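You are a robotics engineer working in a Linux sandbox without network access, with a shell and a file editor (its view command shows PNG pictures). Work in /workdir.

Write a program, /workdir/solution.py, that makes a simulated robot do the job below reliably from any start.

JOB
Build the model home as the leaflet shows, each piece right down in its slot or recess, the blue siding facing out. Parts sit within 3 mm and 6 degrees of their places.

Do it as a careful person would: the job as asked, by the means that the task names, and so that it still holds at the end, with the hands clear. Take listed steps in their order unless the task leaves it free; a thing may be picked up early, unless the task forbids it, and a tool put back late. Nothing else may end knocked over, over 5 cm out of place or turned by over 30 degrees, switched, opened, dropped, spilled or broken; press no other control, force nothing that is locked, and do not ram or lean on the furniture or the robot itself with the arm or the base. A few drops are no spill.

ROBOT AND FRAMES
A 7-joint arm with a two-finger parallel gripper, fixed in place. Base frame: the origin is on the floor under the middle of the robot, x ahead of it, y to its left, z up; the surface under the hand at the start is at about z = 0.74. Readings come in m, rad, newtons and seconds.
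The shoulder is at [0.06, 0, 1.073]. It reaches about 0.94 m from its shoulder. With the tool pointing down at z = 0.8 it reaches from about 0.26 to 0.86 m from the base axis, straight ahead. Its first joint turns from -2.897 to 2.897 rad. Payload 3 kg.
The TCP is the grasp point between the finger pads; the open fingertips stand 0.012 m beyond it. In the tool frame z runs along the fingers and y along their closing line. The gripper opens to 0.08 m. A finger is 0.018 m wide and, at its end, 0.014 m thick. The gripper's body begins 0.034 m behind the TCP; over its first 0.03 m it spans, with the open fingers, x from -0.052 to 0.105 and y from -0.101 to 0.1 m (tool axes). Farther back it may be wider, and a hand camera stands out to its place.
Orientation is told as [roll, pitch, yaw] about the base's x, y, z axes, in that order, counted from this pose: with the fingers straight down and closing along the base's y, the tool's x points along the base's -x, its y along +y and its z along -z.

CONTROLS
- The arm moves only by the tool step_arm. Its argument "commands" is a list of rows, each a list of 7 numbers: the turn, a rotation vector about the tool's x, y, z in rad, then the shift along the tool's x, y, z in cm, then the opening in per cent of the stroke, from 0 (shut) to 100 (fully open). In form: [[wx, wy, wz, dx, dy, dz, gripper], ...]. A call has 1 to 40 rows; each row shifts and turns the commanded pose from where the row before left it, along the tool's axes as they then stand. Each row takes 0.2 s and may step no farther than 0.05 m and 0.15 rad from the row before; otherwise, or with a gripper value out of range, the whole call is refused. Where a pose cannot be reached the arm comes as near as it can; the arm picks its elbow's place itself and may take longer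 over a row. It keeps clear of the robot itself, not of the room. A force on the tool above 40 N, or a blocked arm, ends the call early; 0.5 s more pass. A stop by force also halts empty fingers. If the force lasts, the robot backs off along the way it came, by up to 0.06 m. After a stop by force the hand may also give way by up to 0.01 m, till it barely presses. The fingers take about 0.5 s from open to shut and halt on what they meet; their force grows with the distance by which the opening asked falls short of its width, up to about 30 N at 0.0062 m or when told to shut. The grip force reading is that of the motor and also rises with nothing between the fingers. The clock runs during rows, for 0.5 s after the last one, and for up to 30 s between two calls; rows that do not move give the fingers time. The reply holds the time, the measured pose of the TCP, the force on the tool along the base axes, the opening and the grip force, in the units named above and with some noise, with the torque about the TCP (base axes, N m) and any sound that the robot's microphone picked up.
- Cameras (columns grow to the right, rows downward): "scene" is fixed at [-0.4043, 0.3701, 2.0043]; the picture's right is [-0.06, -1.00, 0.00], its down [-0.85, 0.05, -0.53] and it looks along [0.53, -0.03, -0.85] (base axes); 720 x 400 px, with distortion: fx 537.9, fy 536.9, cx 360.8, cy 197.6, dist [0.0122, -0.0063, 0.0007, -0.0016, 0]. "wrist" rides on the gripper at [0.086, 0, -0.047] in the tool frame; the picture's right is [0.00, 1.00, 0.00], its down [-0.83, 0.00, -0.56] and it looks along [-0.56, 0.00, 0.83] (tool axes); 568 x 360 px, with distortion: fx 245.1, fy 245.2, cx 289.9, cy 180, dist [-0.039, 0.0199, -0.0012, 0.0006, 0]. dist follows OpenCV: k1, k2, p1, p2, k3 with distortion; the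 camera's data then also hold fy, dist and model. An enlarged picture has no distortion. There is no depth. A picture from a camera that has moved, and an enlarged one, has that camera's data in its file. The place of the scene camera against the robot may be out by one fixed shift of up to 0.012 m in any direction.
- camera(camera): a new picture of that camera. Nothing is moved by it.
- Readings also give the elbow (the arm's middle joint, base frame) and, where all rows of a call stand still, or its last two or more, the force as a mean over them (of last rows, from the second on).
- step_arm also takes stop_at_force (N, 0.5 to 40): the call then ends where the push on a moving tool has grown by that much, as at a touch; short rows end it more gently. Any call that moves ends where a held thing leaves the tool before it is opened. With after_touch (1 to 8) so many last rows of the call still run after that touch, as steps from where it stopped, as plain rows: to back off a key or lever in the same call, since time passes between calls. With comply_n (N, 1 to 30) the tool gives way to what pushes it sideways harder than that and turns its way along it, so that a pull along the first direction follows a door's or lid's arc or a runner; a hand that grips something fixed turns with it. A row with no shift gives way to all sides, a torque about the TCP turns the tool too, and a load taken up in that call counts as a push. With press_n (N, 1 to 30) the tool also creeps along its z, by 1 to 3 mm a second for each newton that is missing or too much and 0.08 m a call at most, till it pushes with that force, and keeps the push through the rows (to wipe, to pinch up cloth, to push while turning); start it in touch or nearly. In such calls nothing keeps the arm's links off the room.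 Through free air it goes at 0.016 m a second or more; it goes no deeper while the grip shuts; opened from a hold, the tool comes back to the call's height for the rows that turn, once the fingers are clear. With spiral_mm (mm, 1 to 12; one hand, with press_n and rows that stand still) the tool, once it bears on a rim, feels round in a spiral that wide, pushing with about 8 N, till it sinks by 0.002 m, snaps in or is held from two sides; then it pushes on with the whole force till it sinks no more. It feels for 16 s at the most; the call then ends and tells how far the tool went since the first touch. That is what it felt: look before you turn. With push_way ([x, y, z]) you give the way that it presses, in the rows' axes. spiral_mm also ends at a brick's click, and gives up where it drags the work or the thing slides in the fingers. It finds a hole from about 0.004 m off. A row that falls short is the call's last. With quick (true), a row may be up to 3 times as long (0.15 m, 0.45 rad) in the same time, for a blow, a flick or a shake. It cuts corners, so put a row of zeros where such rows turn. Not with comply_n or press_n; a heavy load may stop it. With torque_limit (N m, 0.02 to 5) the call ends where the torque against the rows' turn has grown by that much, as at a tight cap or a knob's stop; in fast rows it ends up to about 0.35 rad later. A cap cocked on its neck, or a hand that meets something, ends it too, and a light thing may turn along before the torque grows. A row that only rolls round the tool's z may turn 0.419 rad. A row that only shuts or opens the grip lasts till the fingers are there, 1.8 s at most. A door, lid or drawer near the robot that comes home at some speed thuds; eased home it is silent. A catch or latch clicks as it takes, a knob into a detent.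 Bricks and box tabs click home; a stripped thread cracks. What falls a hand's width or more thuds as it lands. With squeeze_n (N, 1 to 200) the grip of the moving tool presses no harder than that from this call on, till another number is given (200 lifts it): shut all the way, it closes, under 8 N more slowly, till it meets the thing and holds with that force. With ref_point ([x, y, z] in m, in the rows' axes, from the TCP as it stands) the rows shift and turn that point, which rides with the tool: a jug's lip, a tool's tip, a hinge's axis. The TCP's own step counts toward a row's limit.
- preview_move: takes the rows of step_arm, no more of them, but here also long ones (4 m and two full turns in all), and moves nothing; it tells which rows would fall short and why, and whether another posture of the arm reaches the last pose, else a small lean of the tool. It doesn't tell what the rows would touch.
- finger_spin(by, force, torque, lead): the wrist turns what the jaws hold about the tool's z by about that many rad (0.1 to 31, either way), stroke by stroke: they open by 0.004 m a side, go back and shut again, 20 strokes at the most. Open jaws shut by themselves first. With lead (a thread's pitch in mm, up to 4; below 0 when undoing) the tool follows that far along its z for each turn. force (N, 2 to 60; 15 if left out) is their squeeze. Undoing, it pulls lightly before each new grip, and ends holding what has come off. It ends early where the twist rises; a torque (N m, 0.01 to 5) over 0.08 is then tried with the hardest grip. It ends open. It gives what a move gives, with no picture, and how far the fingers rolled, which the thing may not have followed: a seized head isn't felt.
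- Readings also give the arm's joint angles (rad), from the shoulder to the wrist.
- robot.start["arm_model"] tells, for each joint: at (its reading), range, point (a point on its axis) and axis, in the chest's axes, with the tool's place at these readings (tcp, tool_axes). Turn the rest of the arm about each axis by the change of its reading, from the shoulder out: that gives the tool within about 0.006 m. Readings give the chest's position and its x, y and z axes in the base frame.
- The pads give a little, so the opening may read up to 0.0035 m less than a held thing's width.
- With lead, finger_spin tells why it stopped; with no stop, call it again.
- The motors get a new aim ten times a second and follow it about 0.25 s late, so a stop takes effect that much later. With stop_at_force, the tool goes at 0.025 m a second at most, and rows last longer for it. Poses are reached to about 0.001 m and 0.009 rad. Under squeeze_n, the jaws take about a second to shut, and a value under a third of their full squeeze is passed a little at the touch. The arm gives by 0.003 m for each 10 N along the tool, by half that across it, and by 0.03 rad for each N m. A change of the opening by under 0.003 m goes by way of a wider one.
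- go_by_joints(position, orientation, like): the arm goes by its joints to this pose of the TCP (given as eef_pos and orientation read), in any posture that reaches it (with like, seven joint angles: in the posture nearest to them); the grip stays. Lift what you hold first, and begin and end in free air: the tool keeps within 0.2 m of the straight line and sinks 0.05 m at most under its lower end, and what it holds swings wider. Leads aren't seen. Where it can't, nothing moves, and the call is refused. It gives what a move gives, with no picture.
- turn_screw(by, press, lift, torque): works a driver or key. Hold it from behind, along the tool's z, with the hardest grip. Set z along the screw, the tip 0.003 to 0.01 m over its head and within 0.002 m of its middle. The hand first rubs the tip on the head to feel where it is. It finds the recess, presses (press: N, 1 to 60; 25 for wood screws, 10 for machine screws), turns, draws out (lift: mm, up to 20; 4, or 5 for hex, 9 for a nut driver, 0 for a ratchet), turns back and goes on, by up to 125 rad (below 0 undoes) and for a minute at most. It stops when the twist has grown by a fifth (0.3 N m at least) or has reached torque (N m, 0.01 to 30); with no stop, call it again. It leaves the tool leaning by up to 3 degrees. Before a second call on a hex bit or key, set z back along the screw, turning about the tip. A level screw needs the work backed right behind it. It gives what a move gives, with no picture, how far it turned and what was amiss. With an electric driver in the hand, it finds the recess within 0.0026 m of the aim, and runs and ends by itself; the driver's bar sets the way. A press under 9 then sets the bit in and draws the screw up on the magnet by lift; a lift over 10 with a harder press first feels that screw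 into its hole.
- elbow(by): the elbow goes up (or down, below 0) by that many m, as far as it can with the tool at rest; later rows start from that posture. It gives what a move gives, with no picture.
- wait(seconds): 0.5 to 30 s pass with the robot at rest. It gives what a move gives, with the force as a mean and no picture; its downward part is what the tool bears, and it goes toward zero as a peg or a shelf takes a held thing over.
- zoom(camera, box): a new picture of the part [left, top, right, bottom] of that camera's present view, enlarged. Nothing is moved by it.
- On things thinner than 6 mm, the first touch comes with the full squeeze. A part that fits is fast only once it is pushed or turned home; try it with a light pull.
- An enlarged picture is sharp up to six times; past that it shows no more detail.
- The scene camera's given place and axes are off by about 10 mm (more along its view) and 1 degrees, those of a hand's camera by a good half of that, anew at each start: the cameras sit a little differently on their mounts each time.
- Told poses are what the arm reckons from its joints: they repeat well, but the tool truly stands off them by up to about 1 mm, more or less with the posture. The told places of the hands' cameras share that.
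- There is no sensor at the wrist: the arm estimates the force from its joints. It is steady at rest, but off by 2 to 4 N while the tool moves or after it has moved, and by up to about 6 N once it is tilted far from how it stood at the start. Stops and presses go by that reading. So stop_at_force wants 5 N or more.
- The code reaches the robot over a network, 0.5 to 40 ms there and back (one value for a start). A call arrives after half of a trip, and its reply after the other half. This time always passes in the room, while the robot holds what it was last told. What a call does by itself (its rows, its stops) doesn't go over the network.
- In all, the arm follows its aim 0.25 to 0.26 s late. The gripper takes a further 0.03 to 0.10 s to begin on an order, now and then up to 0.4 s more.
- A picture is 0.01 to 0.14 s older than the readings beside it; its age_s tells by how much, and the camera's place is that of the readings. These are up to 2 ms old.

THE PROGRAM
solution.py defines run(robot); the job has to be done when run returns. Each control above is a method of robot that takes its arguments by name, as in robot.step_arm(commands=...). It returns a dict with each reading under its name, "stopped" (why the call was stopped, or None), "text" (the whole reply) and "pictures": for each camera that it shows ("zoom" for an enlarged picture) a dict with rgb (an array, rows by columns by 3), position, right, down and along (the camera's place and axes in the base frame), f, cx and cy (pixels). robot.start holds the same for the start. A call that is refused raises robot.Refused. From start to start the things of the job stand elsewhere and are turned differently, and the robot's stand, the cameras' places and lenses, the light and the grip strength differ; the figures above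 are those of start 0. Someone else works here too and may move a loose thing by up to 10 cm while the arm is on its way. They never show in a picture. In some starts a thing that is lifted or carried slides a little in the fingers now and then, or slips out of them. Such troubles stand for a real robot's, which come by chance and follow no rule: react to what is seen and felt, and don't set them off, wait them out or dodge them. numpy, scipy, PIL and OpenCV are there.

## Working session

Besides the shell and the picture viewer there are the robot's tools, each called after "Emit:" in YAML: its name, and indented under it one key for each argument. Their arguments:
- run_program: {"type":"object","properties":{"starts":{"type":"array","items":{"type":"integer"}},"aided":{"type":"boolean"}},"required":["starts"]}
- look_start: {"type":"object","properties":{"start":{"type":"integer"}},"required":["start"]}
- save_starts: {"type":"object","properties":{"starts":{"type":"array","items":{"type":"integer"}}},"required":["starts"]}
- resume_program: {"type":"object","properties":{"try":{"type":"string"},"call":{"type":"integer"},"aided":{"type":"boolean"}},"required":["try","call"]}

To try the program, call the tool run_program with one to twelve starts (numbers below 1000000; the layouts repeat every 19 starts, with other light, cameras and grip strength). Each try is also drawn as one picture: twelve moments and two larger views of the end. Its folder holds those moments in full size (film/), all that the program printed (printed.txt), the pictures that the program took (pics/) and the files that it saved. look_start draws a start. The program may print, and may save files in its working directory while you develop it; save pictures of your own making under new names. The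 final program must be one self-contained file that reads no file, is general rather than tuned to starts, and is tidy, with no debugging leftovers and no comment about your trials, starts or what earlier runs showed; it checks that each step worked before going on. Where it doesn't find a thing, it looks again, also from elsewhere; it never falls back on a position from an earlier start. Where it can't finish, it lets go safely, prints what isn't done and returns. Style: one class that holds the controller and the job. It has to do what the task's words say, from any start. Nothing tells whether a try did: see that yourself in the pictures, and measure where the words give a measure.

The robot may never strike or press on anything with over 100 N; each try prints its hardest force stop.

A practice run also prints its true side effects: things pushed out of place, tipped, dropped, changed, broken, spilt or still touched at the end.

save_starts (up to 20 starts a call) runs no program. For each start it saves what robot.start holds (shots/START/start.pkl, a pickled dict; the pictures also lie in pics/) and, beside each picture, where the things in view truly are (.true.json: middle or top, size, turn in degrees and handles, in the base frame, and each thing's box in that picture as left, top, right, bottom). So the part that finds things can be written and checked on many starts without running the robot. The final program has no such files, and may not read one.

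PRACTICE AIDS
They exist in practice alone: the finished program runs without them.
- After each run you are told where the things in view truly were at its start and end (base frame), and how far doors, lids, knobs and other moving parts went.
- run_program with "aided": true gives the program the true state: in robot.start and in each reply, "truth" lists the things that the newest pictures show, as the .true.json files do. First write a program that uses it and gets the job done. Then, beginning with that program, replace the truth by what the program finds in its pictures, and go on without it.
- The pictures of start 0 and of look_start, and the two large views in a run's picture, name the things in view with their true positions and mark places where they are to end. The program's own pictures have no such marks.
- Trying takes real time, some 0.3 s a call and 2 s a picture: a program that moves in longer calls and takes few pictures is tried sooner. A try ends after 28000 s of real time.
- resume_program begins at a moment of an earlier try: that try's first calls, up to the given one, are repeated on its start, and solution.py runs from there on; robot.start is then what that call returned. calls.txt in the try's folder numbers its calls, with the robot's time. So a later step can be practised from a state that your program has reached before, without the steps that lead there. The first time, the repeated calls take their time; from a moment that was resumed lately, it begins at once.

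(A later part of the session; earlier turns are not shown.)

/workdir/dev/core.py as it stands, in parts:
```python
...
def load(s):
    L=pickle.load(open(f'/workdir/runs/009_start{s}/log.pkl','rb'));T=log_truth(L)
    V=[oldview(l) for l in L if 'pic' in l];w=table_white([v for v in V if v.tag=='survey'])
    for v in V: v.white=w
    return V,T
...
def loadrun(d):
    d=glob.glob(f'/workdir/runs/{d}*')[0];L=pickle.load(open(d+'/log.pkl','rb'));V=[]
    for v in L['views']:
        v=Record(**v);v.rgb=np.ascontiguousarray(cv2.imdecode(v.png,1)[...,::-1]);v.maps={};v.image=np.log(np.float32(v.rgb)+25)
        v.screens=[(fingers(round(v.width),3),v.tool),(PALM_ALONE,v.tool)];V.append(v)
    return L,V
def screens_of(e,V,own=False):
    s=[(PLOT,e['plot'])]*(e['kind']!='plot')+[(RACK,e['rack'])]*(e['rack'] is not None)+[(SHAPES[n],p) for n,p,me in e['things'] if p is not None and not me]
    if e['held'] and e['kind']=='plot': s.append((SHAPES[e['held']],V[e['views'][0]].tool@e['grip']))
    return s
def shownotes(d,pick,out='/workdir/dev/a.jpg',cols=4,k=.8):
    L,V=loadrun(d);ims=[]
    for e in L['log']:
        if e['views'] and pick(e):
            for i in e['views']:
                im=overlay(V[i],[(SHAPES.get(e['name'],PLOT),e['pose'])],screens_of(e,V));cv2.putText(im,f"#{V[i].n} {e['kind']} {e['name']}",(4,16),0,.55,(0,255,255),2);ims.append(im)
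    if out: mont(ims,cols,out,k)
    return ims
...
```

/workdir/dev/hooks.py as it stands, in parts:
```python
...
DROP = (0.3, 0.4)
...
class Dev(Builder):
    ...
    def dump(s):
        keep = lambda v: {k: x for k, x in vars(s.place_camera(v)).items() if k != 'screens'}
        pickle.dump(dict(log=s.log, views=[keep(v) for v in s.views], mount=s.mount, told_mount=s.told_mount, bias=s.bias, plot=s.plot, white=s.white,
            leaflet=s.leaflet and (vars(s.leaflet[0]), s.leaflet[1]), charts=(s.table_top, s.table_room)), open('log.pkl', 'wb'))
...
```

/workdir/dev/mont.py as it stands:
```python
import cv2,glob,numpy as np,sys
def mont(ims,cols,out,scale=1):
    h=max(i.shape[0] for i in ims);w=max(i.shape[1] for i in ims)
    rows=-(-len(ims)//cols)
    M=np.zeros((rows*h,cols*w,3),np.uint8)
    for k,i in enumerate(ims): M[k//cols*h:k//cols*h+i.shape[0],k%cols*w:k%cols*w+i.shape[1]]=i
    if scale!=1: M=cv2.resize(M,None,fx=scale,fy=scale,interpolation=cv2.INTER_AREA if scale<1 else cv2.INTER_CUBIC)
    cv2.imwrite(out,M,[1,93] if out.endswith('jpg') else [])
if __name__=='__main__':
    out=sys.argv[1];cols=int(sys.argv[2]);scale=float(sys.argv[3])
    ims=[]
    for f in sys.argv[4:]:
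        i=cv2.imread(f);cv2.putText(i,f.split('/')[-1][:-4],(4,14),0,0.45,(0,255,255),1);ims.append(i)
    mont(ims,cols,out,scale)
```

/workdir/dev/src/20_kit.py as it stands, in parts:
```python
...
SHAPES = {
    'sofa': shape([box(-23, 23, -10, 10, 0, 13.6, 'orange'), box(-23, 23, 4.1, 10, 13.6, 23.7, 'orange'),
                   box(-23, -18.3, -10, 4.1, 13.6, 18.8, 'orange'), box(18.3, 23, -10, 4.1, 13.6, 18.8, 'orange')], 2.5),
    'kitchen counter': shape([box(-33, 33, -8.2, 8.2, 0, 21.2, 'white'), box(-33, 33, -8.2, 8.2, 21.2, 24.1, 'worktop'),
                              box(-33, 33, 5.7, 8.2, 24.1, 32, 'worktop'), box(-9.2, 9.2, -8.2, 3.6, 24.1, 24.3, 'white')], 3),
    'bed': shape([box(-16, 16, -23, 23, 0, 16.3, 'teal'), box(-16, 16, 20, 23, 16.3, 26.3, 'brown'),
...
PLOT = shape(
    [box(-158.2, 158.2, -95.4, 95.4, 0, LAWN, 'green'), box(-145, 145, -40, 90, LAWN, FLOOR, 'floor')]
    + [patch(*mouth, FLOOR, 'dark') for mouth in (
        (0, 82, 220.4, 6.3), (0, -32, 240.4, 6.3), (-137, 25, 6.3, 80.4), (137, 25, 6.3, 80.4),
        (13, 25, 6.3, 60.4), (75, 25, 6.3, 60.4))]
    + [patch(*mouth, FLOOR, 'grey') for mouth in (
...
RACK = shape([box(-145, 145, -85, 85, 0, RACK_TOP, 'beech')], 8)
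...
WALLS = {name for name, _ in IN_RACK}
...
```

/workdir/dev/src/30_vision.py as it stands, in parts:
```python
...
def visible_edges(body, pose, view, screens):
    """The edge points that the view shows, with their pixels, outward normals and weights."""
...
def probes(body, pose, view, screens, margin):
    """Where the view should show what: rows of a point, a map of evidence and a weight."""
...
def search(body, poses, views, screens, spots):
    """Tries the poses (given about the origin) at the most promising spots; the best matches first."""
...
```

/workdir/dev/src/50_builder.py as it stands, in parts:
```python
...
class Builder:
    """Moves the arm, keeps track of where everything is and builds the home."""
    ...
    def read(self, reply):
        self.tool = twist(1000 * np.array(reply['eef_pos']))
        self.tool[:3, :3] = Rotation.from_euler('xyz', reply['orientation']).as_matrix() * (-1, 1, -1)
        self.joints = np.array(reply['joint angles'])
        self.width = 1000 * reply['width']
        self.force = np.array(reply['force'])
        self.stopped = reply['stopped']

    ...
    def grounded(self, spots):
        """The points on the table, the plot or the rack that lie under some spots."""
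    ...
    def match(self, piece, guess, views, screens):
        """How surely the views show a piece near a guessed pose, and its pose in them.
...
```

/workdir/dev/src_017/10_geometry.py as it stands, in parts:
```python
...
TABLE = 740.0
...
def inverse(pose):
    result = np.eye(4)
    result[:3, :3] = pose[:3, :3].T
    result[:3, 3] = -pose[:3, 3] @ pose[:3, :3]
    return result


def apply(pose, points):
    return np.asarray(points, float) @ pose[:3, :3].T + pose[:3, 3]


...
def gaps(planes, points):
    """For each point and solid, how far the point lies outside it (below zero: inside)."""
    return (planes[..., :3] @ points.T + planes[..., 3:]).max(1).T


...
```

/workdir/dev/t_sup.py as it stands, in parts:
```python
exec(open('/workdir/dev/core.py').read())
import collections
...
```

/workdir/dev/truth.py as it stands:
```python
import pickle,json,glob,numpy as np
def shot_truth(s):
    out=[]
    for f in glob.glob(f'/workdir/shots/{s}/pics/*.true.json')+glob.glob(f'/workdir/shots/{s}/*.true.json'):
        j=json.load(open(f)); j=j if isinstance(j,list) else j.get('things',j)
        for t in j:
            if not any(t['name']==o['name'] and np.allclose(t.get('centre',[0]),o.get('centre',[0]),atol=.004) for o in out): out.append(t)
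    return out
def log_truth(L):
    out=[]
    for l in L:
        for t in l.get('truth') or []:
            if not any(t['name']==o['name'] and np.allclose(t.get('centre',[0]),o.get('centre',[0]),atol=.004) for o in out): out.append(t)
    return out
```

Emit:
run_program:
  starts: [108,109,110,111,112,113,114,115]
  aided: true

```text
start 108: the program ran to its end; ended at 1060 s after 682 calls; force stops 0; side effects: none; picture: runs/018_start108/film.png
truly, at the start (base frame, m): model plot middle [0.401, 0.416, 0.754], turned 45.0 degrees; model door wall middle [0.247, 0.544, 0.78], turned 44.0 degrees; model window wall middle [0.218, 0.574, 0.78], turned 44.0 degrees; model end wall middle [0.106, 0.583, 0.78], turned 44.0 degrees; model end wall middle [0.214, 0.687, 0.78], turned 44.0 degrees; model partition middle [0.135, 0.553, 0.78], turned 44.0 degrees; model partition middle [0.243, 0.656, 0.78], turned 44.0 degrees; model kitchen counter middle [0.706, -0.013, 0.756], turned -59.0 degrees; model sofa middle [0.514, 0.139, 0.752], turned 140.0 degrees; model bathtub middle [0.634, -0.036, 0.749], turned 75.0 degrees; model bed middle [0.529, 0.206, 0.753], turned 116.0 degrees; model porch middle [0.668, 0.329, 0.758], turned -99.0 degrees; model steps middle [0.596, 0.307, 0.748], turned 119.0 degrees; model tree middle [0.699, 0.124, 0.769], turned 143.0 degrees; model tree middle [0.625, 0.449, 0.769], turned 88.0 degrees; model roof middle [0.82, 0.225, 0.763], turned -108.0 degrees
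truly, at the end (base frame, m): model plot middle [0.401, 0.416, 0.754], turned 45.0 degrees; model door wall middle [0.244, 0.547, 0.78], turned 44.0 degrees; model window wall middle [0.343, 0.473, 0.791], turned -134.0 degrees; model end wall middle [0.249, 0.448, 0.767], turned 83.0 degrees; model end wall middle [0.214, 0.687, 0.78], turned 44.0 degrees; model partition middle [0.393, 0.442, 0.791], turned -44.0 degrees; model partition middle [0.317, 0.53, 0.743], turned 44.0 degrees; model kitchen counter middle [0.291, 0.397, 0.78], turned 46.0 degrees; model sofa middle [0.343, 0.443, 0.776], turned 46.0 degrees; model bathtub middle [0.395, 0.484, 0.773], turned 46.0 degrees; model bed middle [0.439, 0.527, 0.777], turned 46.0 degrees; model porch middle [0.668, 0.329, 0.758], turned -99.0 degrees; model steps middle [0.596, 0.307, 0.748], turned 119.0 degrees; model tree middle [0.699, 0.124, 0.769], turned 143.0 degrees; model tree middle [0.625, 0.449, 0.769], turned 88.0 degrees; model roof middle [0.82, 0.225, 0.763], turned -108.0 degrees
partition: there is no way to take hold of it
SKIPPED partition: given up by the hook
end wall: there is no way to take hold of it
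SKIPPED end wall: the end wall could not be put in its place
Stopped: the end wall could not be put in its place
Not in place: partition, end wall, end wall, door wall, roof, porch, steps, tree, tree

start 109: the program ran to its end; ended at 946 s after 590 calls; force stops 0; side effects: none; picture: runs/018_start109/film.png
truly, at the start (base frame, m): model plot middle [0.474, 0.342, 0.754], turned 133.0 degrees; model door wall middle [0.338, 0.527, 0.78], turned 36.0 degrees; model window wall middle [0.314, 0.561, 0.78], turned 36.0 degrees; model end wall middle [0.204, 0.585, 0.78], turned 36.0 degrees; model end wall middle [0.326, 0.673, 0.78], turned 36.0 degrees; model partition middle [0.228, 0.551, 0.78], turned 36.0 degrees; model partition middle [0.35, 0.639, 0.78], turned 36.0 degrees; model kitchen counter middle [0.823, 0.079, 0.756], turned -159.0 degrees; model sofa middle [0.599, 0.032, 0.752], turned 28.0 degrees; model bathtub middle [0.422, 0.174, 0.749], turned 125.0 degrees; model bed middle [0.708, 0.249, 0.753], turned -42.0 degrees; model porch middle [0.695, 0.057, 0.758], turned -124.0 degrees; model steps middle [0.77, -0.075, 0.748], turned -52.0 degrees; model tree middle [0.472, 0.12, 0.769], turned 32.0 degrees; model tree middle [0.668, 0.33, 0.769], turned -46.0 degrees; model roof middle [0.913, 0.224, 0.763], turned -133.0 degrees
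truly, at the end (base frame, m): model plot middle [0.473, 0.339, 0.754], turned 133.0 degrees; model door wall middle [0.34, 0.523, 0.78], turned 36.0 degrees; model window wall middle [0.413, 0.284, 0.791], turned -47.0 degrees; model end wall middle [0.548, 0.222, 0.791], turned 44.0 degrees; model end wall middle [0.366, 0.669, 0.76], turned 45.0 degrees; model partition middle [0.446, 0.332, 0.791], turned 44.0 degrees; model partition middle [0.403, 0.377, 0.791], turned 43.0 degrees; model kitchen counter middle [0.062, 0.538, 0.756], turned -120.0 degrees; model sofa middle [0.443, 0.281, 0.776], turned 133.0 degrees; model bathtub middle [0.404, 0.336, 0.773], turned 133.0 degrees; model bed middle [0.363, 0.382, 0.777], turned 133.0 degrees; model porch middle [0.695, 0.057, 0.758], turned -124.0 degrees; model steps middle [0.77, -0.075, 0.748], turned -52.0 degrees; model tree middle [0.472, 0.12, 0.769], turned 32.0 degrees; model tree middle [0.668, 0.33, 0.769], turned -46.0 degrees; model roof middle [0.913, 0.224, 0.763], turned -133.0 degrees
kitchen counter: the fingers missed it
kitchen counter: there is no free way for the arm
kitchen counter: the arm was stopped on its way (stopped in row 4: the held thing left the tool; the commanded pose is now the measured one)
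SKIPPED kitchen counter: the kitchen counter could not be put in its place
end wall: there is no way to take hold of it
SKIPPED end wall: the end wall could not be put in its place
Stopped: the end wall could not be put in its place
Not in place: kitchen counter, end wall, door wall, roof, porch, steps, tree, tree

start 110: the program ran to its end; ended at 1124 s after 694 calls; force stops 0; side effects: none; picture: runs/018_start110/film.png
truly, at the start (base frame, m): model plot middle [0.63, -0.042, 0.754], turned -93.0 degrees; model door wall middle [0.608, 0.187, 0.78], turned -10.0 degrees; model window wall middle [0.615, 0.228, 0.78], turned -10.0 degrees; model end wall middle [0.555, 0.324, 0.78], turned -10.0 degrees; model end wall middle [0.703, 0.298, 0.78], turned -10.0 degrees; model partition middle [0.548, 0.282, 0.78], turned -10.0 degrees; model partition middle [0.696, 0.257, 0.78], turned -10.0 degrees; model kitchen counter middle [0.611, -0.393, 0.756], turned -156.0 degrees; model sofa middle [0.478, -0.179, 0.752], turned -165.0 degrees; model bathtub middle [0.518, -0.433, 0.749], turned -173.0 degrees; model bed middle [0.528, -0.362, 0.753], turned 49.0 degrees; model porch middle [0.529, -0.279, 0.758], turned -174.0 degrees; model steps middle [0.698, -0.267, 0.748], turned -177.0 degrees; model tree middle [0.773, -0.028, 0.769], turned -31.0 degrees; model tree middle [0.77, -0.147, 0.769], turned 19.0 degrees; model roof middle [0.81, -0.388, 0.763], turned 159.0 degrees
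truly, at the end (base frame, m): model plot middle [0.629, -0.042, 0.754], turned -93.0 degrees; model door wall middle [0.597, -0.041, 0.791], turned -93.0 degrees; model window wall middle [0.711, -0.046, 0.791], turned 87.0 degrees; model end wall middle [0.661, 0.093, 0.791], turned 177.0 degrees; model partition middle [0.653, -0.056, 0.791], turned -3.0 degrees; model kitchen counter middle [0.698, 0.044, 0.78], turned -93.0 degrees; model sofa middle [0.691, -0.024, 0.776], turned -93.0 degrees; model porch middle [0.575, 0.006, 0.768], turned 87.0 degrees; model tree middle [0.553, -0.114, 0.779], turned -72.0 degrees; model roof middle [0.65, -0.118, 0.841], turned -93.0 degrees; wall holder middle [0.618, 0.249, 0.748], turned -100.0 degrees
The model home is built.

start 111: the program ran to its end; ended at 1578 s after 972 calls; force stops 0; side effects: none; picture: runs/018_start111/film.png
truly, at the start (base frame, m): model plot middle [0.353, 0.449, 0.754], turned -132.0 degrees; model door wall middle [0.176, 0.599, 0.78], turned 48.0 degrees; model window wall middle [0.145, 0.628, 0.78], turned 48.0 degrees; model end wall middle [0.032, 0.629, 0.78], turned 48.0 degrees; model end wall middle [0.133, 0.74, 0.78], turned 48.0 degrees; model partition middle [0.063, 0.601, 0.78], turned 48.0 degrees; model partition middle [0.164, 0.711, 0.78], turned 48.0 degrees; model kitchen counter middle [0.547, 0.129, 0.756], turned -82.0 degrees; model sofa middle [0.614, 0.224, 0.752], turned 54.0 degrees; model bathtub middle [0.608, 0.392, 0.749], turned 98.0 degrees; model bed middle [0.518, 0.066, 0.753], turned -131.0 degrees; model porch middle [0.468, 0.33, 0.758], turned 164.0 degrees; model steps middle [0.359, 0.184, 0.748], turned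 131.0 degrees; model tree middle [0.403, 0.276, 0.769], turned 154.0 degrees; model tree middle [0.479, 0.166, 0.769], turned -121.0 degrees; model roof middle [0.775, 0.255, 0.763], turned 49.0 degrees
truly, at the end (base frame, m): model plot middle [0.353, 0.449, 0.754], turned -132.0 degrees; model door wall middle [0.33, 0.47, 0.791], turned -132.0 degrees; model end wall middle [0.464, 0.533, 0.791], turned 138.0 degrees; model partition middle [0.274, 0.643, 0.753], turned -132.0 degrees; model porch middle [0.342, 0.52, 0.768], turned -132.0 degrees; model steps middle [0.323, 0.536, 0.758], turned -132.0 degrees; model tree middle [0.383, 0.59, 0.779], turned -33.0 degrees; model tree middle [0.25, 0.441, 0.779], turned -128.0 degrees; model roof middle [0.321, 0.376, 0.84], turned 48.0 degrees; wall holder middle [0.129, 0.642, 0.748], turned -42.0 degrees; model leaflet middle [0.632, 0.599, 0.873], turned -39.0 degrees
sofa: it has moved
partition: there is no way to take hold of it
SKIPPED partition: the partition was not found
Not in place: partition

start 112: the program ran to its end; ended at 913 s after 538 calls; force stops 0; side effects: none; picture: runs/018_start112/film.png
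truly, at the start (base frame, m): model plot middle [0.353, 0.37, 0.754], turned -42.0 degrees; model door wall middle [0.143, 0.504, 0.78], turned 35.0 degrees; model window wall middle [0.119, 0.538, 0.78], turned 35.0 degrees; model end wall middle [0.009, 0.563, 0.78], turned 35.0 degrees; model end wall middle [0.132, 0.65, 0.78], turned 35.0 degrees; model partition middle [0.034, 0.529, 0.78], turned 35.0 degrees; model partition middle [0.156, 0.615, 0.78], turned 35.0 degrees; model kitchen counter middle [0.558, 0.076, 0.756], turned 176.0 degrees; model sofa middle [0.28, 0.215, 0.752], turned -93.0 degrees; model bathtub middle [0.588, 0.306, 0.749], turned 137.0 degrees; model bed middle [0.429, 0.133, 0.753], turned -104.0 degrees; model porch middle [0.628, 0.117, 0.758], turned 109.0 degrees; model steps middle [0.546, 0.234, 0.748], turned -7.0 degrees; model tree middle [0.23, 0.255, 0.769], turned -2.0 degrees; model tree middle [0.494, 0.013, 0.769], turned -39.0 degrees; model roof middle [0.723, 0.353, 0.763], turned 72.0 degrees
truly, at the end (base frame, m): model plot middle [0.354, 0.367, 0.754], turned -43.0 degrees; model door wall middle [0.143, 0.504, 0.78], turned 35.0 degrees; model window wall middle [0.119, 0.538, 0.78], turned 35.0 degrees; model end wall middle [0.009, 0.563, 0.78], turned 35.0 degrees; model end wall middle [0.132, 0.65, 0.78], turned 35.0 degrees; model partition middle [0.125, 0.518, 0.79], turned 38.0 degrees; model partition middle [0.156, 0.615, 0.78], turned 35.0 degrees; model kitchen counter middle [0.332, 0.477, 0.78], turned -42.0 degrees; model sofa middle [0.379, 0.428, 0.776], turned -43.0 degrees; model bathtub middle [0.629, -0.163, 0.75], turned -144.0 degrees; model bed middle [0.467, 0.333, 0.777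], turned -43.0 degrees; model porch middle [0.628, 0.117, 0.758], turned 109.0 degrees; model steps middle [0.546, 0.234, 0.748], turned -7.0 degrees; model tree middle [0.494, 0.013, 0.769], turned -39.0 degrees; model roof middle [0.723, 0.353, 0.763], turned 72.0 degrees; wall holder middle [0.107, 0.555, 0.748], turned -55.0 degrees
sofa: it has moved
SKIPPED bathtub: given up by the hook
partition: there is no way to take hold of it
SKIPPED partition: the partition could not be put in its place
Stopped: the partition could not be put in its place
Not in place: bathtub, partition, partition, window wall, end wall, end wall, door wall, roof, porch, steps, tree, tree

start 113: the program ran to its end; ended at 1550 s after 769 calls; force stops 0; side effects: none; picture: runs/018_start113/film.png
truly, at the start (base frame, m): model plot middle [0.677, -0.064, 0.754], turned -90.0 degrees; model door wall middle [0.649, 0.14, 0.78], turned -1.0 degrees; model window wall middle [0.65, 0.182, 0.78], turned -1.0 degrees; model end wall middle [0.577, 0.268, 0.78], turned -1.0 degrees; model end wall middle [0.727, 0.265, 0.78], turned -1.0 degrees; model partition middle [0.576, 0.226, 0.78], turned -1.0 degrees; model partition middle [0.726, 0.223, 0.78], turned -1.0 degrees; model kitchen counter middle [0.526, -0.225, 0.756], turned 51.0 degrees; model sofa middle [0.528, -0.071, 0.752], turned -108.0 degrees; model bathtub middle [0.604, -0.342, 0.749], turned -5.0 degrees; model bed middle [0.579, -0.5, 0.753], turned -168.0 degrees; model porch middle [0.495, -0.359, 0.758], turned -171.0 degrees; model steps middle [0.555, -0.442, 0.748], turned -21.0 degrees; model tree middle [0.733, -0.409, 0.769], turned -179.0 degrees; model tree middle [0.649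, -0.273, 0.769], turned 2.0 degrees; model roof middle [0.836, -0.41, 0.763], turned -2.0 degrees
truly, at the end (base frame, m): model plot middle [0.675, -0.064, 0.754], turned -91.0 degrees; model door wall middle [0.649, 0.14, 0.78], turned -1.0 degrees; model window wall middle [0.823, -0.041, 0.743], turned 84.0 degrees; model end wall middle [0.702, 0.072, 0.791], turned 179.0 degrees; model end wall middle [0.488, -0.173, 0.773], turned 177.0 degrees; model partition middle [0.7, -0.078, 0.791], turned -1.0 degrees; model partition middle [0.699, -0.14, 0.791], turned -1.0 degrees; model kitchen counter middle [0.742, 0.025, 0.78], turned -91.0 degrees; model sofa middle [0.737, -0.044, 0.776], turned -91.0 degrees; model bathtub middle [0.728, -0.109, 0.773], turned 89.0 degrees; model bed middle [0.725, -0.171, 0.777], turned -91.0 degrees; model porch middle [0.495, -0.359, 0.758], turned -171.0 degrees; model steps middle [0.555, -0.442, 0.748], turned -21.0 degrees; model tree middle [0.733, -0.409, 0.769], turned -179.0 degrees; model tree middle [0.649, -0.273, 0.769], turned 2.0 degrees; model roof middle [0.836, -0.41, 0.763], turned -2.0 degrees
window wall: there is no way to take hold of it
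SKIPPED window wall: given up by the hook
end wall: there is no way to take hold of it
end wall: the fingers missed it
end wall: it has moved
SKIPPED end wall: given up by the hook
Not in place: window wall, end wall, door wall, roof, porch, steps, tree, tree

start 114: the program ran to its end; ended at 1351 s after 804 calls; force stops 0; side effects: none; picture: runs/018_start114/film.png
truly, at the start (base frame, m): model plot middle [0.399, 0.366, 0.754], turned 143.0 degrees; model door wall middle [0.2, 0.527, 0.78], turned 44.0 degrees; model window wall middle [0.171, 0.557, 0.78], turned 44.0 degrees; model end wall middle [0.059, 0.566, 0.78], turned 44.0 degrees; model end wall middle [0.167, 0.67, 0.78], turned 44.0 degrees; model partition middle [0.088, 0.536, 0.78], turned 44.0 degrees; model partition middle [0.197, 0.64, 0.78], turned 44.0 degrees; model kitchen counter middle [0.534, 0.021, 0.756], turned 136.0 degrees; model sofa middle [0.728, 0.085, 0.752], turned 101.0 degrees; model bathtub middle [0.385, 0.14, 0.749], turned -25.0 degrees; model bed middle [0.558, 0.123, 0.753], turned 102.0 degrees; model porch middle [0.614, 0.188, 0.758], turned 54.0 degrees; model steps middle [0.628, -0.111, 0.748], turned 169.0 degrees; model tree middle [0.201, 0.25, 0.769], turned 25.0 degrees; model tree middle [0.466, 0.126, 0.769], turned 95.0 degrees; model roof middle [0.771, 0.251, 0.763], turned -97.0 degrees
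truly, at the end (base frame, m): model plot middle [0.399, 0.366, 0.754], turned 143.0 degrees; model door wall middle [0.394, 0.433, 0.796], turned 127.0 degrees; model window wall middle [0.349, 0.301, 0.791], turned -37.0 degrees; model end wall middle [0.493, 0.263, 0.791], turned 52.0 degrees; model end wall middle [0.036, 0.839, 0.743], turned -56.0 degrees; model partition middle [0.373, 0.354, 0.791], turned 53.0 degrees; model partition middle [0.324, 0.392, 0.791], turned 53.0 degrees; model kitchen counter middle [0.431, 0.259, 0.78], turned 143.0 degrees; model bed middle [0.284, 0.39, 0.777], turned 142.0 degrees; model porch middle [0.614, 0.188, 0.758], turned 54.0 degrees; model steps middle [0.628, -0.111, 0.748], turned 169.0 degrees; model tree middle [0.201, 0.25, 0.769], turned 25.0 degrees; model tree middle [0.466, 0.126, 0.769], turned 95.0 degrees; model roof middle [0.771, 0.251, 0.763], turned -97.0 degrees; model leaflet middle [0.543, 0.576, 0.873], turned -43.0 degrees; wall holder middle [0.157, 0.573, 0.748], turned -46.0 degrees
end wall: there is no way to take hold of it
SKIPPED end wall: given up by the hook
door wall: there is no way to take hold of it
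SKIPPED door wall: the door wall could not be put in its place
Stopped: the door wall could not be put in its place
Not in place: end wall, door wall, roof, porch, steps, tree, tree

start 115: the program ran to its end; ended at 1260 s after 578 calls; force stops 0; side effects: none; picture: runs/018_start115/film.png
truly, at the start (base frame, m): model plot middle [0.407, 0.48, 0.754], turned -43.0 degrees; model door wall middle [0.247, 0.675, 0.78], turned 48.0 degrees; model window wall middle [0.216, 0.703, 0.78], turned 48.0 degrees; model end wall middle [0.103, 0.704, 0.78], turned 48.0 degrees; model end wall middle [0.204, 0.815, 0.78], turned 48.0 degrees; model partition middle [0.134, 0.676, 0.78], turned 48.0 degrees; model partition middle [0.235, 0.787, 0.78], turned 48.0 degrees; model kitchen counter middle [0.493, 0.214, 0.756], turned 8.0 degrees; model sofa middle [0.572, 0.338, 0.752], turned -39.0 degrees; model bathtub middle [0.541, 0.188, 0.749], turned 137.0 degrees; model bed middle [0.718, 0.166, 0.753], turned -140.0 degrees; model porch middle [0.59, 0.15, 0.758], turned -114.0 degrees; model steps middle [0.691, 0.359, 0.748], turned 51.0 degrees; model tree middle [0.479, 0.664, 0.769], turned -65.0 degrees; model tree middle [0.513, 0.573, 0.769], turned -151.0 degrees; model roof middle [0.816, 0.295, 0.763], turned 27.0 degrees
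truly, at the end (base frame, m): model plot middle [0.408, 0.478, 0.754], turned -43.0 degrees; model door wall middle [0.247, 0.675, 0.78], turned 48.0 degrees; model window wall middle [0.464, 0.538, 0.791], turned 137.0 degrees; model end wall middle [0.278, 0.624, 0.743], turned -134.0 degrees; model end wall middle [0.204, 0.815, 0.78], turned 48.0 degrees; model partition middle [0.435, 0.487, 0.791], turned 47.0 degrees; model partition middle [0.48, 0.445, 0.791], turned 47.0 degrees; model kitchen counter middle [0.387, 0.588, 0.78], turned -43.0 degrees; model sofa middle [0.434, 0.538, 0.776], turned -43.0 degrees; model bathtub middle [0.476, 0.487, 0.773], turned 137.0 degrees; model bed middle [0.52, 0.443, 0.777], turned -43.0 degrees; model porch middle [0.59, 0.15, 0.758], turned -114.0 degrees; model steps middle [0.691, 0.359, 0.748], turned 51.0 degrees; model tree middle [0.479, 0.664, 0.769], turned -65.0 degrees; model tree middle [0.777, -0.094, 0.769], turned 140.0 degrees; model roof middle [0.816, 0.295, 0.763], turned 27.0 degrees
SKIPPED window wall: given up by the hook
end wall: there is no way to take hold of it
SKIPPED end wall: the end wall could not be put in its place
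Stopped: the end wall could not be put in its place
Not in place: window wall, end wall, end wall, door wall, roof, porch, steps, tree, tree
```

```bash
cd /workdir; export OMP_NUM_THREADS=1; cat > dev/drops.py <<'E'
import sys,glob,re
for d in sorted(glob.glob(f'/workdir/runs/{sys.argv[1]}*')):
    cur=None;out=[]
    for l in open(d+'/notes.txt'):
        m=re.match(r'#(\d+) t(\d+) DROP (.*) z (\d+) in plot \[(.*)\]',l)
        if m: name=m[3];cur=[f'{d[-3:]} #{m[1]} {name} z{m[4]} @{",".join(str(round(float(x))) for x in m[5].split())}:'];out.append(cur);t0=int(m[2]);continue
        if cur is None: continue
        m=re.match(r'#(\d+) t(\d+) (\w+) '+name+r' (.*)',l)
        if '>>>' in l and 'dropped by' not in l: cur.append('!'+l.split(': ')[-1].strip()[9:19].replace(' ','_'))
        if 'SKIPPED' in l: cur=None;continue
        if not m: continue
        n,t,kind,rest=m.groups()
        tr=re.search(r'vs truth \[(.*)\] yaw (\S+) tilt (\S+)',rest);err=tr and round(sum(float(x)**2 for x in tr[1].split())**.5)
        if kind=='examine': cur.append('%.1f/%s'%(max(map(float,rest.split(' vs')[0].split())),err)+(f't{tr[3]}' if tr and not any('t' in c[3:] and '/' in c for c in cur[1:]) else ''))
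        if kind=='grasp': cur.append(f'G#{n}({rest.split()[0]})')
        if kind=='inspect': cur.append(f'OK{int(t)-t0}s');cur=None
    for c in out:
        c=[x for i,x in enumerate(c) if i<2 or x not in c[i-2:i]]
        print(' '.join(c)[:230])
E
python3 dev/drops.py 018
```

```text
108 #48 sofa z68 @-97,-241: 1.8/1t0 1.7/1 G#66(19.3) 2.1/1 OK58s
108 #237 partition z101 @78,196: 0.9/114t0 1.6/160 !no_way_to_ 0.9/151 0.9/289 1.0/292 0.8/290 1.0/282 0.9/284 0.5/104 0.9/251 1.2/237 1.0/289 1.1/427 1.1/302 !no_way_to_ 1.2/237 1.1/237 1.0/217 1.1/241 0.6/105 0.9/285 0.9/288 0.7
108 #630 end wall z109 @-83,175: 1.7/81t69 1.6/79 !no_way_to_ 1.8/79 1.7/77 1.7/78 !all_could_
109 #86 kitchen counter z72 @-90,66: 1.6/1t71 OK10s
109 #531 end wall z107 @263,-86: 1.3/152t90 1.2/135 1.6/1 !no_way_to_ 1.7/1 1.6/1 1.7/1 1.8/1 1.7/1 1.7/0 !all_could_
110 #149 bathtub z80 @43,53: 1.7/0t0 OK13s
110 #246 window wall z108 @-12,88: 1.5/1t0 OK10s
110 #600 tree z173 @-12,140: 1.6/1t89 1.6/1 G#621(57.3) 1.7/1 G#645(19.1) 1.8/1 G#669(19.6) 1.9/1 OK179s
111 #51 sofa z52 @-23,60: 1.3/5t40 1.3/6 0.6/379 0.8/342 0.0/331 0.5/324 1.2/633 1.6/3 OK131s
111 #334 bathtub z89 @-118,204: 1.6/1t0 G#347(19.4) 2.0/2 OK47s
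111 #385 partition z96 @36,-209: 1.2/114t0 1.6/79 !no_way_to_ 0.9/79 0.6/223 0.8/220 0.6/161 0.8/131 0.9/200 1.0/202 0.7/324 0.6/312 0.9/331 0.9/196 1.0/220 !tion_was_n
111 #521 window wall z120 @-9,63: 1.0/8t12 1.4/4 1.2/32 1.6/2 G#548(5.4) 2.1/1 OK170s
111 #737 porch z35 @70,442: 1.7/1t0 G#751(63.2) 2.1/1 OK53s
111 #883 tree z167 @97,232: 1.6/1t89 1.7/0 G#901(20.1) 1.7/2 G#925(19.7) 1.7/1 G#947(19.4) 1.8/1 OK135s
112 #161 bathtub z78 @90,77: 1.2/56t0 1.1/51 1.7/2 G#186(37.8) 1.8/2 G#208(19.7) 1.6/1 G#233(19.7) 1.7/2 G#255(37.8) 1.8/1 G#278(19.7) 1.2/0 1.0/56 1.2/1 0.8/386 0.8/979 0.8/1065 0.8/978 1.0/64 0.9/63 G#360(18.6) 1.2/1 0.9/114 1.3
112 #490 partition z95 @-271,-46: 1.7/1t0 !no_way_to_ 1.7/1 1.7/2 !tion_could
113 #86 kitchen counter z69 @154,-134: 1.7/1t0 G#99(16.6) 1.9/1 OK46s
113 #275 window wall z120 @-60,77: 1.1/59t90 0.9/19 1.1/1 1.4/1 1.2/246 1.5/257 1.2/247 0.9/270 1.2/261 1.0/258 0.9/265 1.0/58 0.9/69 1.4/1 0.9/906 1.2/857 !no_way_to_ !by_the_hoo
113 #401 end wall z108 @-143,20: 1.6/1t0 OK8s
113 #454 end wall z120 @113,33: 1.2/204t180 1.3/197 1.4/204 1.0/191 1.4/308 1.4/305 !no_way_to_ 1.5/300 1.5/316 1.6/318 !no_way_to_ 1.4/313 0.9/352 0.7/254 0.6/287 0.6/197 0.9/365 1.2/697 1.4/700 0.9/713 1.2/502 1.3/370 1.1/492 G#
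114 #52 sofa z52 @-21,62: 1.6/2t160 1.6/2 G#71(45.5) 1.7/1 G#95(45.5) 1.9/1 G#118(45.8) 1.8/1 G#140(45.5) 1.7/0 G#164(19.1) 2.1/2 OK224s
114 #415 end wall z108 @-143,21: 1.4/0t0 OK7s
114 #472 end wall z108 @258,-62: 0.9/346t90 1.1/401 0.6/380 1.2/418 0.8/398 0.9/360 1.2/112 1.1/117 1.2/116 1.3/317 1.1/361 0.8/214 1.1/86 1.3/75 1.1/76 !no_way_to_ 1.2/116 0.8/208 0.8/192 0.9/143 0.7/217 0.0/442 1.0/149 1.0/155 0
114 #741 door wall z120 @42,-41: 1.4/1t19 1.4/155 1.5/156 !no_way_to_ 1.5/158 1.5/159 1.5/158 1.4/158 1.4/162 1.5/164 !no_way_to_ 1.5/166 1.5/155 1.5/154 !wall_could
115 #150 bathtub z68 @278,-100: 1.8/1t0 G#164(37.6) 2.0/1 OK47s
115 #294 window wall z120 @-16,88: 1.3/6t5 1.5/158 0.7/159 1.3/2 1.1/2 1.3/5 0.9/241 0.8/268 0.9/253 0.9/252 1.0/257 0.8/382 0.8/275 1.0/251 0.9/275 0.8/618 1.3/120 1.3/29 0.9/566 OK485s
115 #453 end wall z108 @-143,21: 1.4/1t90 1.4/1 !no_way_to_ 1.4/10 1.4/1 0.9/176 0.6/49 0.6/72 0.7/136 0.7/275 1.0/73 1.1/68 0.8/145 1.1/17 1.1/302 1.0/178 !no_way_to_ 1.4/1 !all_could_
```

```bash
cd /workdir; export OMP_NUM_THREADS=1; cat > dev/cases.py <<'E'
import re
def drop_cases(batch,walls=True):
    out=[]
    for d in sorted(glob.glob(f'/workdir/runs/{batch}*')):
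        for l in open(d+'/notes.txt'):
            m=re.match(r'#(\d+) t(\d+) DROP (.*) z (\d+)',l)
            if m and (m[3] in WALLS)==walls: out.append((os.path.basename(d),int(m[1]),m[3]))
    return out
E
cat > /tmp/t.py <<'E'
exec(open('/workdir/dev/core.py').read());exec(open('/workdir/dev/cases.py').read())
ims=[];last=None
for run,n,name in drop_cases('018'):
    if run!=last: L,V=loadrun(run);last=run
    used={i for e in L['log'] for i in e['views']}
    vs=[v for v in V if n<v.n<n+25 and v.id not in used]
    if not vs: vs=[v for v in V if n<v.n<n+25][:1]
    v=vs[0];im=v.rgb[...,::-1].copy();cv2.putText(im,f'{run[-3:]} #{n} {name} v{v.id}',(4,18),0,.6,(0,255,255),2);ims.append(im)
mont(ims,4,'/workdir/dev/a.jpg',.7)
E
python3 /tmp/t.py
```

```text
(no output)
```

View /workdir/dev/a.jpg

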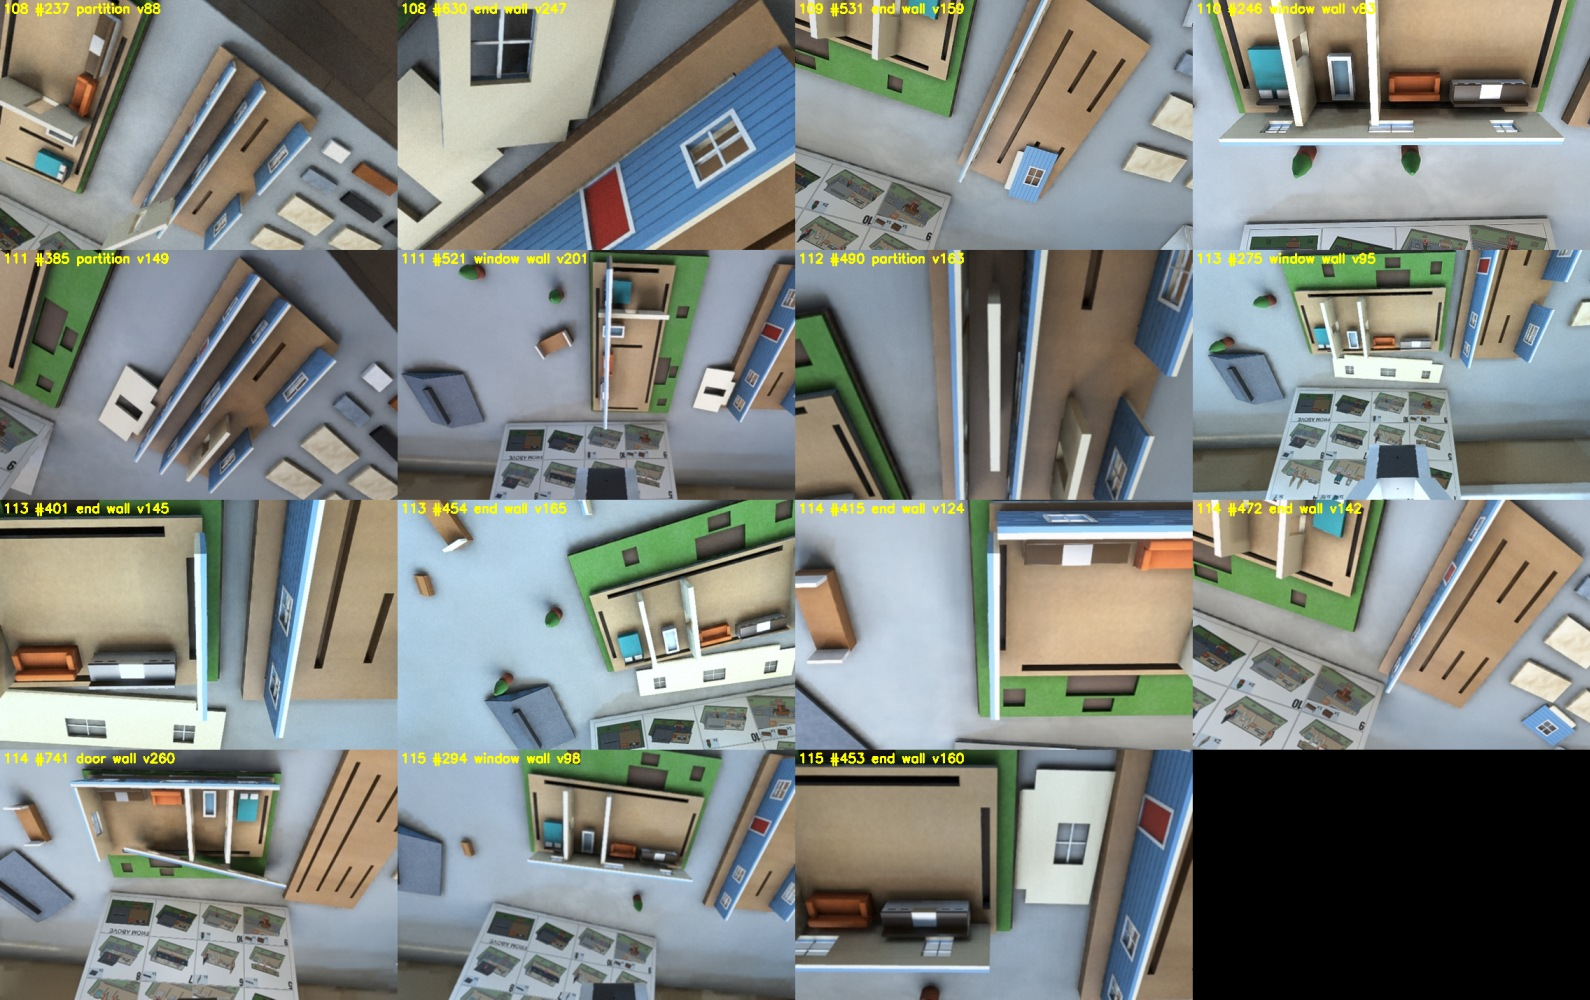

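```bash
cd /workdir; export OMP_NUM_THREADS=1; cat > /tmp/t.py <<'E'
exec(open('/workdir/dev/core.py').read())
def top(e): return max(map(float,e['info'].split()))
ims=[]
for run,n0,name,lo,k in (('018_start108',237,'partition',1.55,0),('018_start108',630,'end wall',1.6,0),('018_start111',385,'partition',1.55,0),('018_start113',275,'window wall',1.45,0),('018_start113',454,'end wall',1.45,0),('018_start114',741,'door wall',1.45,0),('018_start115',294,'window wall',1.45,0),('018_start114',472,'end wall',1.28,0)):
    L=pickle.load(open(f'/workdir/runs/{run}/log.pkl','rb'))
    es=[e for e in L['log'] if e['kind']=='examine' and e['n']>n0 and e['name']==name and top(e)>lo]
    n=es[k]['n'];print(run,n,es[k]['info'])
    ims+=shownotes(run,lambda e:e['n']==n and e['kind']=='examine',None)
mont(ims,4,'/workdir/dev/a.jpg',.7)
E
python3 /tmp/t.py
```

```text
018_start108 248 0.63 1.03 1.03 0.83 0.83 0.68 0.68 0.00 1.64 1.64 0.00 0.00
018_start108 637 0.58 0.51 0.66 0.65 1.08 0.78 0.72 0.67 0.53 1.73 0.77 0.81 0.82
018_start111 396 0.85 0.65 0.65 0.00 0.00 0.00 0.00 0.89 0.91 0.66 0.66 1.58
018_start113 323 0.61 0.65 0.90 0.91 0.00 0.00 0.77 0.96 0.11 0.00 0.00 1.54 -0.08
018_start113 488 1.47 0.29 0.29 1.28
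018_start114 759 1.49 0.88 0.00 0.00 1.10 0.00 0.00 1.30 1.10 1.48 1.40 1.48 0.69
018_start115 307 0.98 0.54 0.63 0.57 0.81 0.30 0.62 0.81 0.46 0.49 1.47 0.70 0.43
018_start114 524 0.00 0.00 0.44 0.81 0.00 1.08 0.00 1.05 0.00 1.08 1.29 0.00 0.00
```

View /workdir/dev/a.jpg

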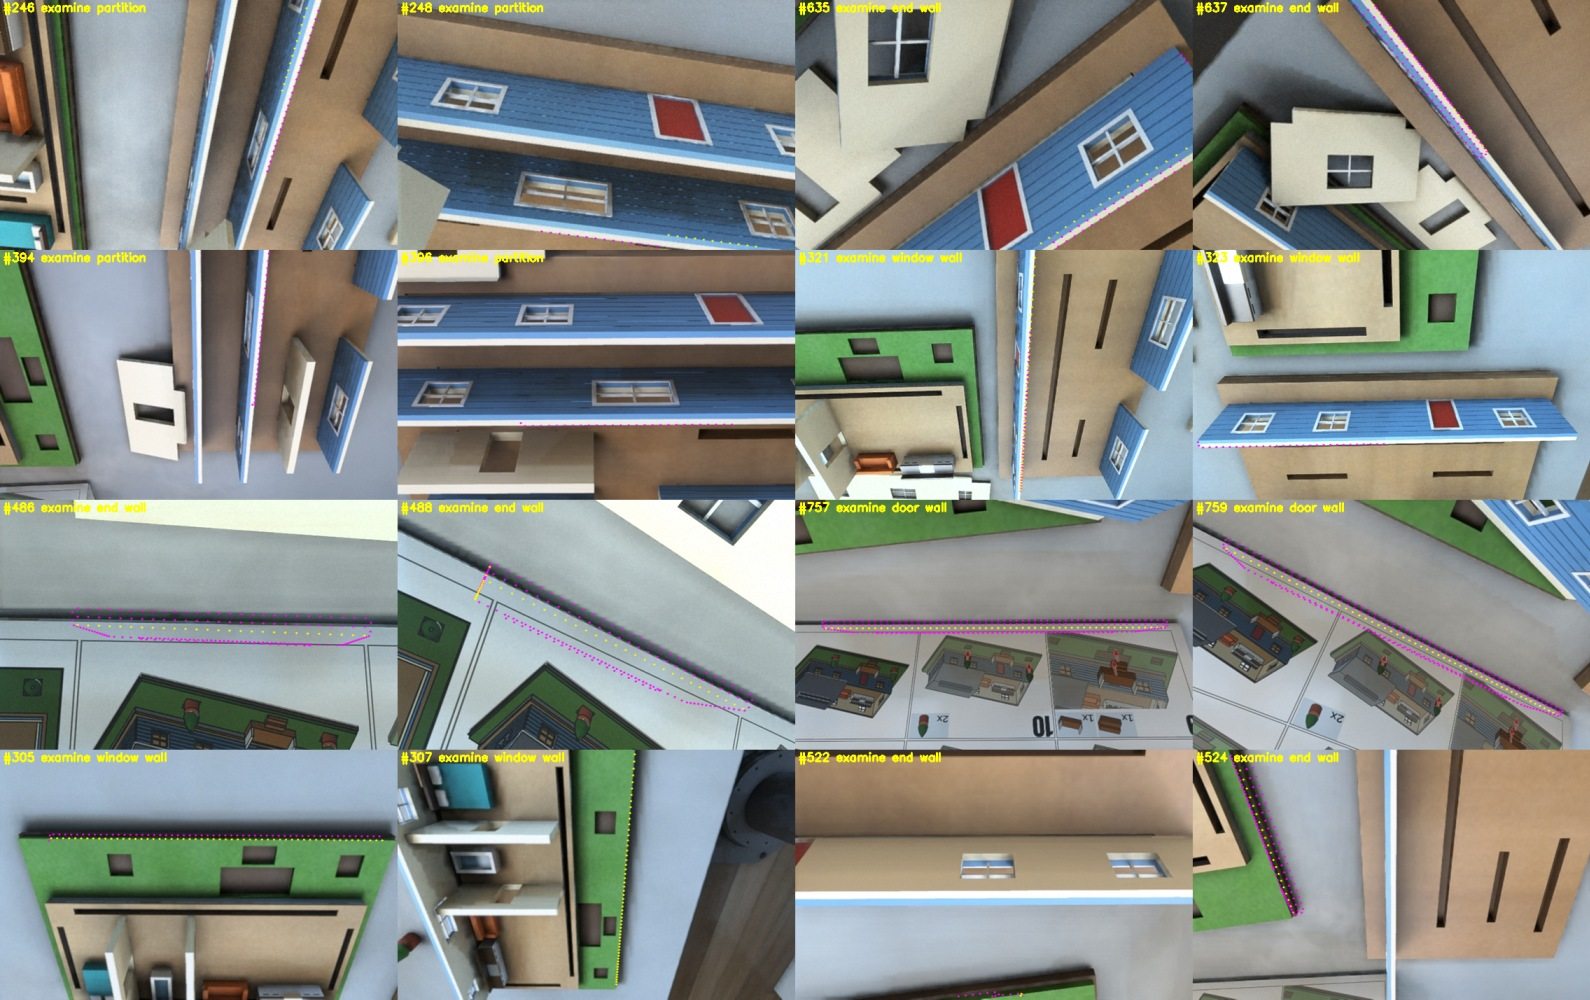

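```bash
cd /workdir; export OMP_NUM_THREADS=1; cat > /tmp/t.py <<'E'
exec(open('/workdir/dev/core.py').read())
import collections
rows=[]
for d in sorted(glob.glob('/workdir/runs/01[78]*')):
    run=os.path.basename(d);L,V=loadrun(run);leaf=L['leaflet'] and (Record(**L['leaflet'][0]),L['leaflet'][1])
    for e in L['log']:
        if e['kind']!='examine' or not e['truth']: continue
        m=max(map(float,e['info'].split()));b=SHAPES[e['name']]
        if m<1.15: continue
        T=[t for t in e['truth'] if t['name']=='model '+e['name']]
        err=min([np.linalg.norm(1000*np.array(t['centre'])-apply(e['pose'],b.middle)) for t in T]+[999])
        sc=screens_of(e,V)+[leaf]*bool(leaf);vs=[V[i] for i in e['views']]
        def shown(v):
            bare=Record(**vars(v));bare.screens=[];bare.rgb=Record(shape=(10**5,10**5,3));bare.centre=np.array([5e4,5e4])
            return visible_edges(b,e['pose'],v,sc).weights.sum()/visible_edges(b,e['pose'],bare,[]).weights.sum()
        sh=sorted(map(shown,vs));pts=apply(e['pose'],b.hull)
        ins=np.any([gaps(o.planes,apply(inverse(p),pts)).min(1)<0 for o,p in sc if o is not PLOT and o is not RACK],0).mean()
        B=Record(obstacles=lambda:sc);g=Builder.grounded(B,pts)[:,2];sunk=np.percentile(g-pts[:,2]-8*(g>TABLE),93)
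        skin=max(probes(b,e['pose'],v,sc,2)[1][:,4].sum()/len(b.skin) for v in vs)
        rows.append((e['name'],err,m,sh[0],sh[-1],ins,sunk,skin,run[-3:],e['n']))
    del V
pickle.dump(rows,open('/tmp/rows.pkl','wb'))
for n in SHAPES:
    t=np.array([r[2:8] for r in rows if r[0]==n and r[1]<4])
    print(n,len(t),'merit',np.sort(t[:,0])[:2],'shown min',np.sort(t[:,1])[:3],'max',np.sort(t[:,2])[:2],'inside',np.sort(t[:,3])[-2:],'sunk',np.sort(t[:,4])[-2:],'skin',np.sort(t[:,5])[:3])
f=[r for r in rows if r[1]>12 and r[2]>1.3];seen=set()
for r in f:
    k=(r[0],r[8],round(r[1]/15))
    if k not in seen: seen.add(k);print(r[0],r[8],r[9],np.array(r[1:8]))
E
python3 /tmp/t.py
```

```text
sofa 48 merit [1.37 1.55] shown min [0.65 0.76 0.79] max [0.81 0.88] inside [0. 0.] sunk [0.85 1.09] skin [0.16 0.18 0.18]
kitchen counter 54 merit [1.44 1.45] shown min [0.78 0.79 0.81] max [0.82 0.94] inside [0. 0.] sunk [1.04 1.09] skin [0.17 0.17 0.17]
bed 36 merit [1.75 1.78] shown min [0.85 0.85 0.85] max [0.87 0.87] inside [0. 0.] sunk [0.79 0.82] skin [0.23 0.23 0.23]
bathtub 49 merit [1.18 1.19] shown min [0.83 0.83 0.83] max [0.91 0.91] inside [0. 0.] sunk [0.44 0.65] skin [0.11 0.13 0.13]
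porch 31 merit [1.59 1.66] shown min [0.82 0.82 0.82] max [0.9 0.9] inside [0. 0.] sunk [0.41 0.77] skin [0.2 0.2 0.2]
steps 25 merit [1.47 1.52] shown min [0.7  0.74 0.74] max [0.81 0.82] inside [0. 0.] sunk [1.05 1.12] skin [0.17 0.2  0.2 ]
tree 58 merit [1.55 1.56] shown min [0.46 0.57 0.74] max [0.57 0.77] inside [0.   0.41] sunk [0.64 0.74] skin [0.1  0.14 0.14]
roof 20 merit [1.57 1.6 ] shown min [0.99 1.   1.  ] max [1. 1.] inside [0.05 0.1 ] sunk [0.1  0.21] skin [0.29 0.29 0.29]
partition 79 merit [1.46 1.58] shown min [0.6 0.6 0.6] max [0.62 0.86] inside [0. 0.] sunk [2.88 3.39] skin [0.13 0.13 0.13]
end wall 79 merit [1.16 1.36] shown min [0.58 0.58 0.58] max [0.62 0.68] inside [0.08 0.08] sunk [3.04 3.12] skin [0.14 0.14 0.14]
window wall 42 merit [1.15 1.31] shown min [0.61 0.61 0.61] max [0.72 0.86] inside [0.01 0.06] sunk [2.49 2.52] skin [0.13 0.14 0.15]
door wall 22 merit [1.37 1.6 ] shown min [0.6  0.61 0.66] max [0.81 0.9 ] inside [0.   0.01] sunk [2.33 2.61] skin [0.12 0.15 0.16]
end wall 107 386 [61.86  1.59  0.2   0.48  0.33 13.91  0.08]
end wall 107 444 [157.87   1.32   0.96   1.     0.   -19.66   0.14]
end wall 107 484 [201.28   1.37   1.     1.     0.    -6.64   0.15]
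end wall 107 769 [310.16   1.41   0.1    0.13   0.91   6.56   0.02]
end wall 107 1014 [264.3    1.35   0.99   1.     0.08  -0.19   0.15]
end wall 107 1618 [284.26   1.31   0.46   0.46   0.25  21.2    0.08]
partition 108 248 [160.13   1.64   0.16   0.26   0.16  -1.55   0.03]
end wall 108 637 [81.29  1.73  0.24  0.73  0.14  1.1   0.07]
partition 111 396 [78.96  1.58  0.24  0.32  0.24  0.99  0.01]
window wall 113 323 [257.46   1.54   0.11   0.25   0.31   2.15   0.  ]
end wall 113 471 [204.28   1.43   0.24   0.28   0.01  -9.92   0.04]
end wall 113 480 [307.72   1.37   0.26   0.28   0.07  45.39   0.04]
end wall 113 484 [305.15   1.45   0.31   0.32   0.06  45.41   0.04]
end wall 113 550 [699.91   1.37   1.     1.     0.     8.45   0.2 ]
end wall 114 561 [75.24  1.34  0.26  0.59  0.    0.04  0.27]
door wall 114 755 [155.33   1.36   0.5    1.     0.    51.87   0.1 ]
door wall 114 763 [158.29   1.46   0.58   0.88   0.    52.08   0.11]
window wall 115 307 [158.26   1.47   0.08   0.3    0.    22.45   0.01]
window wall 115 398 [120.29   1.34   0.45   0.46   0.   -13.68   0.07]
```

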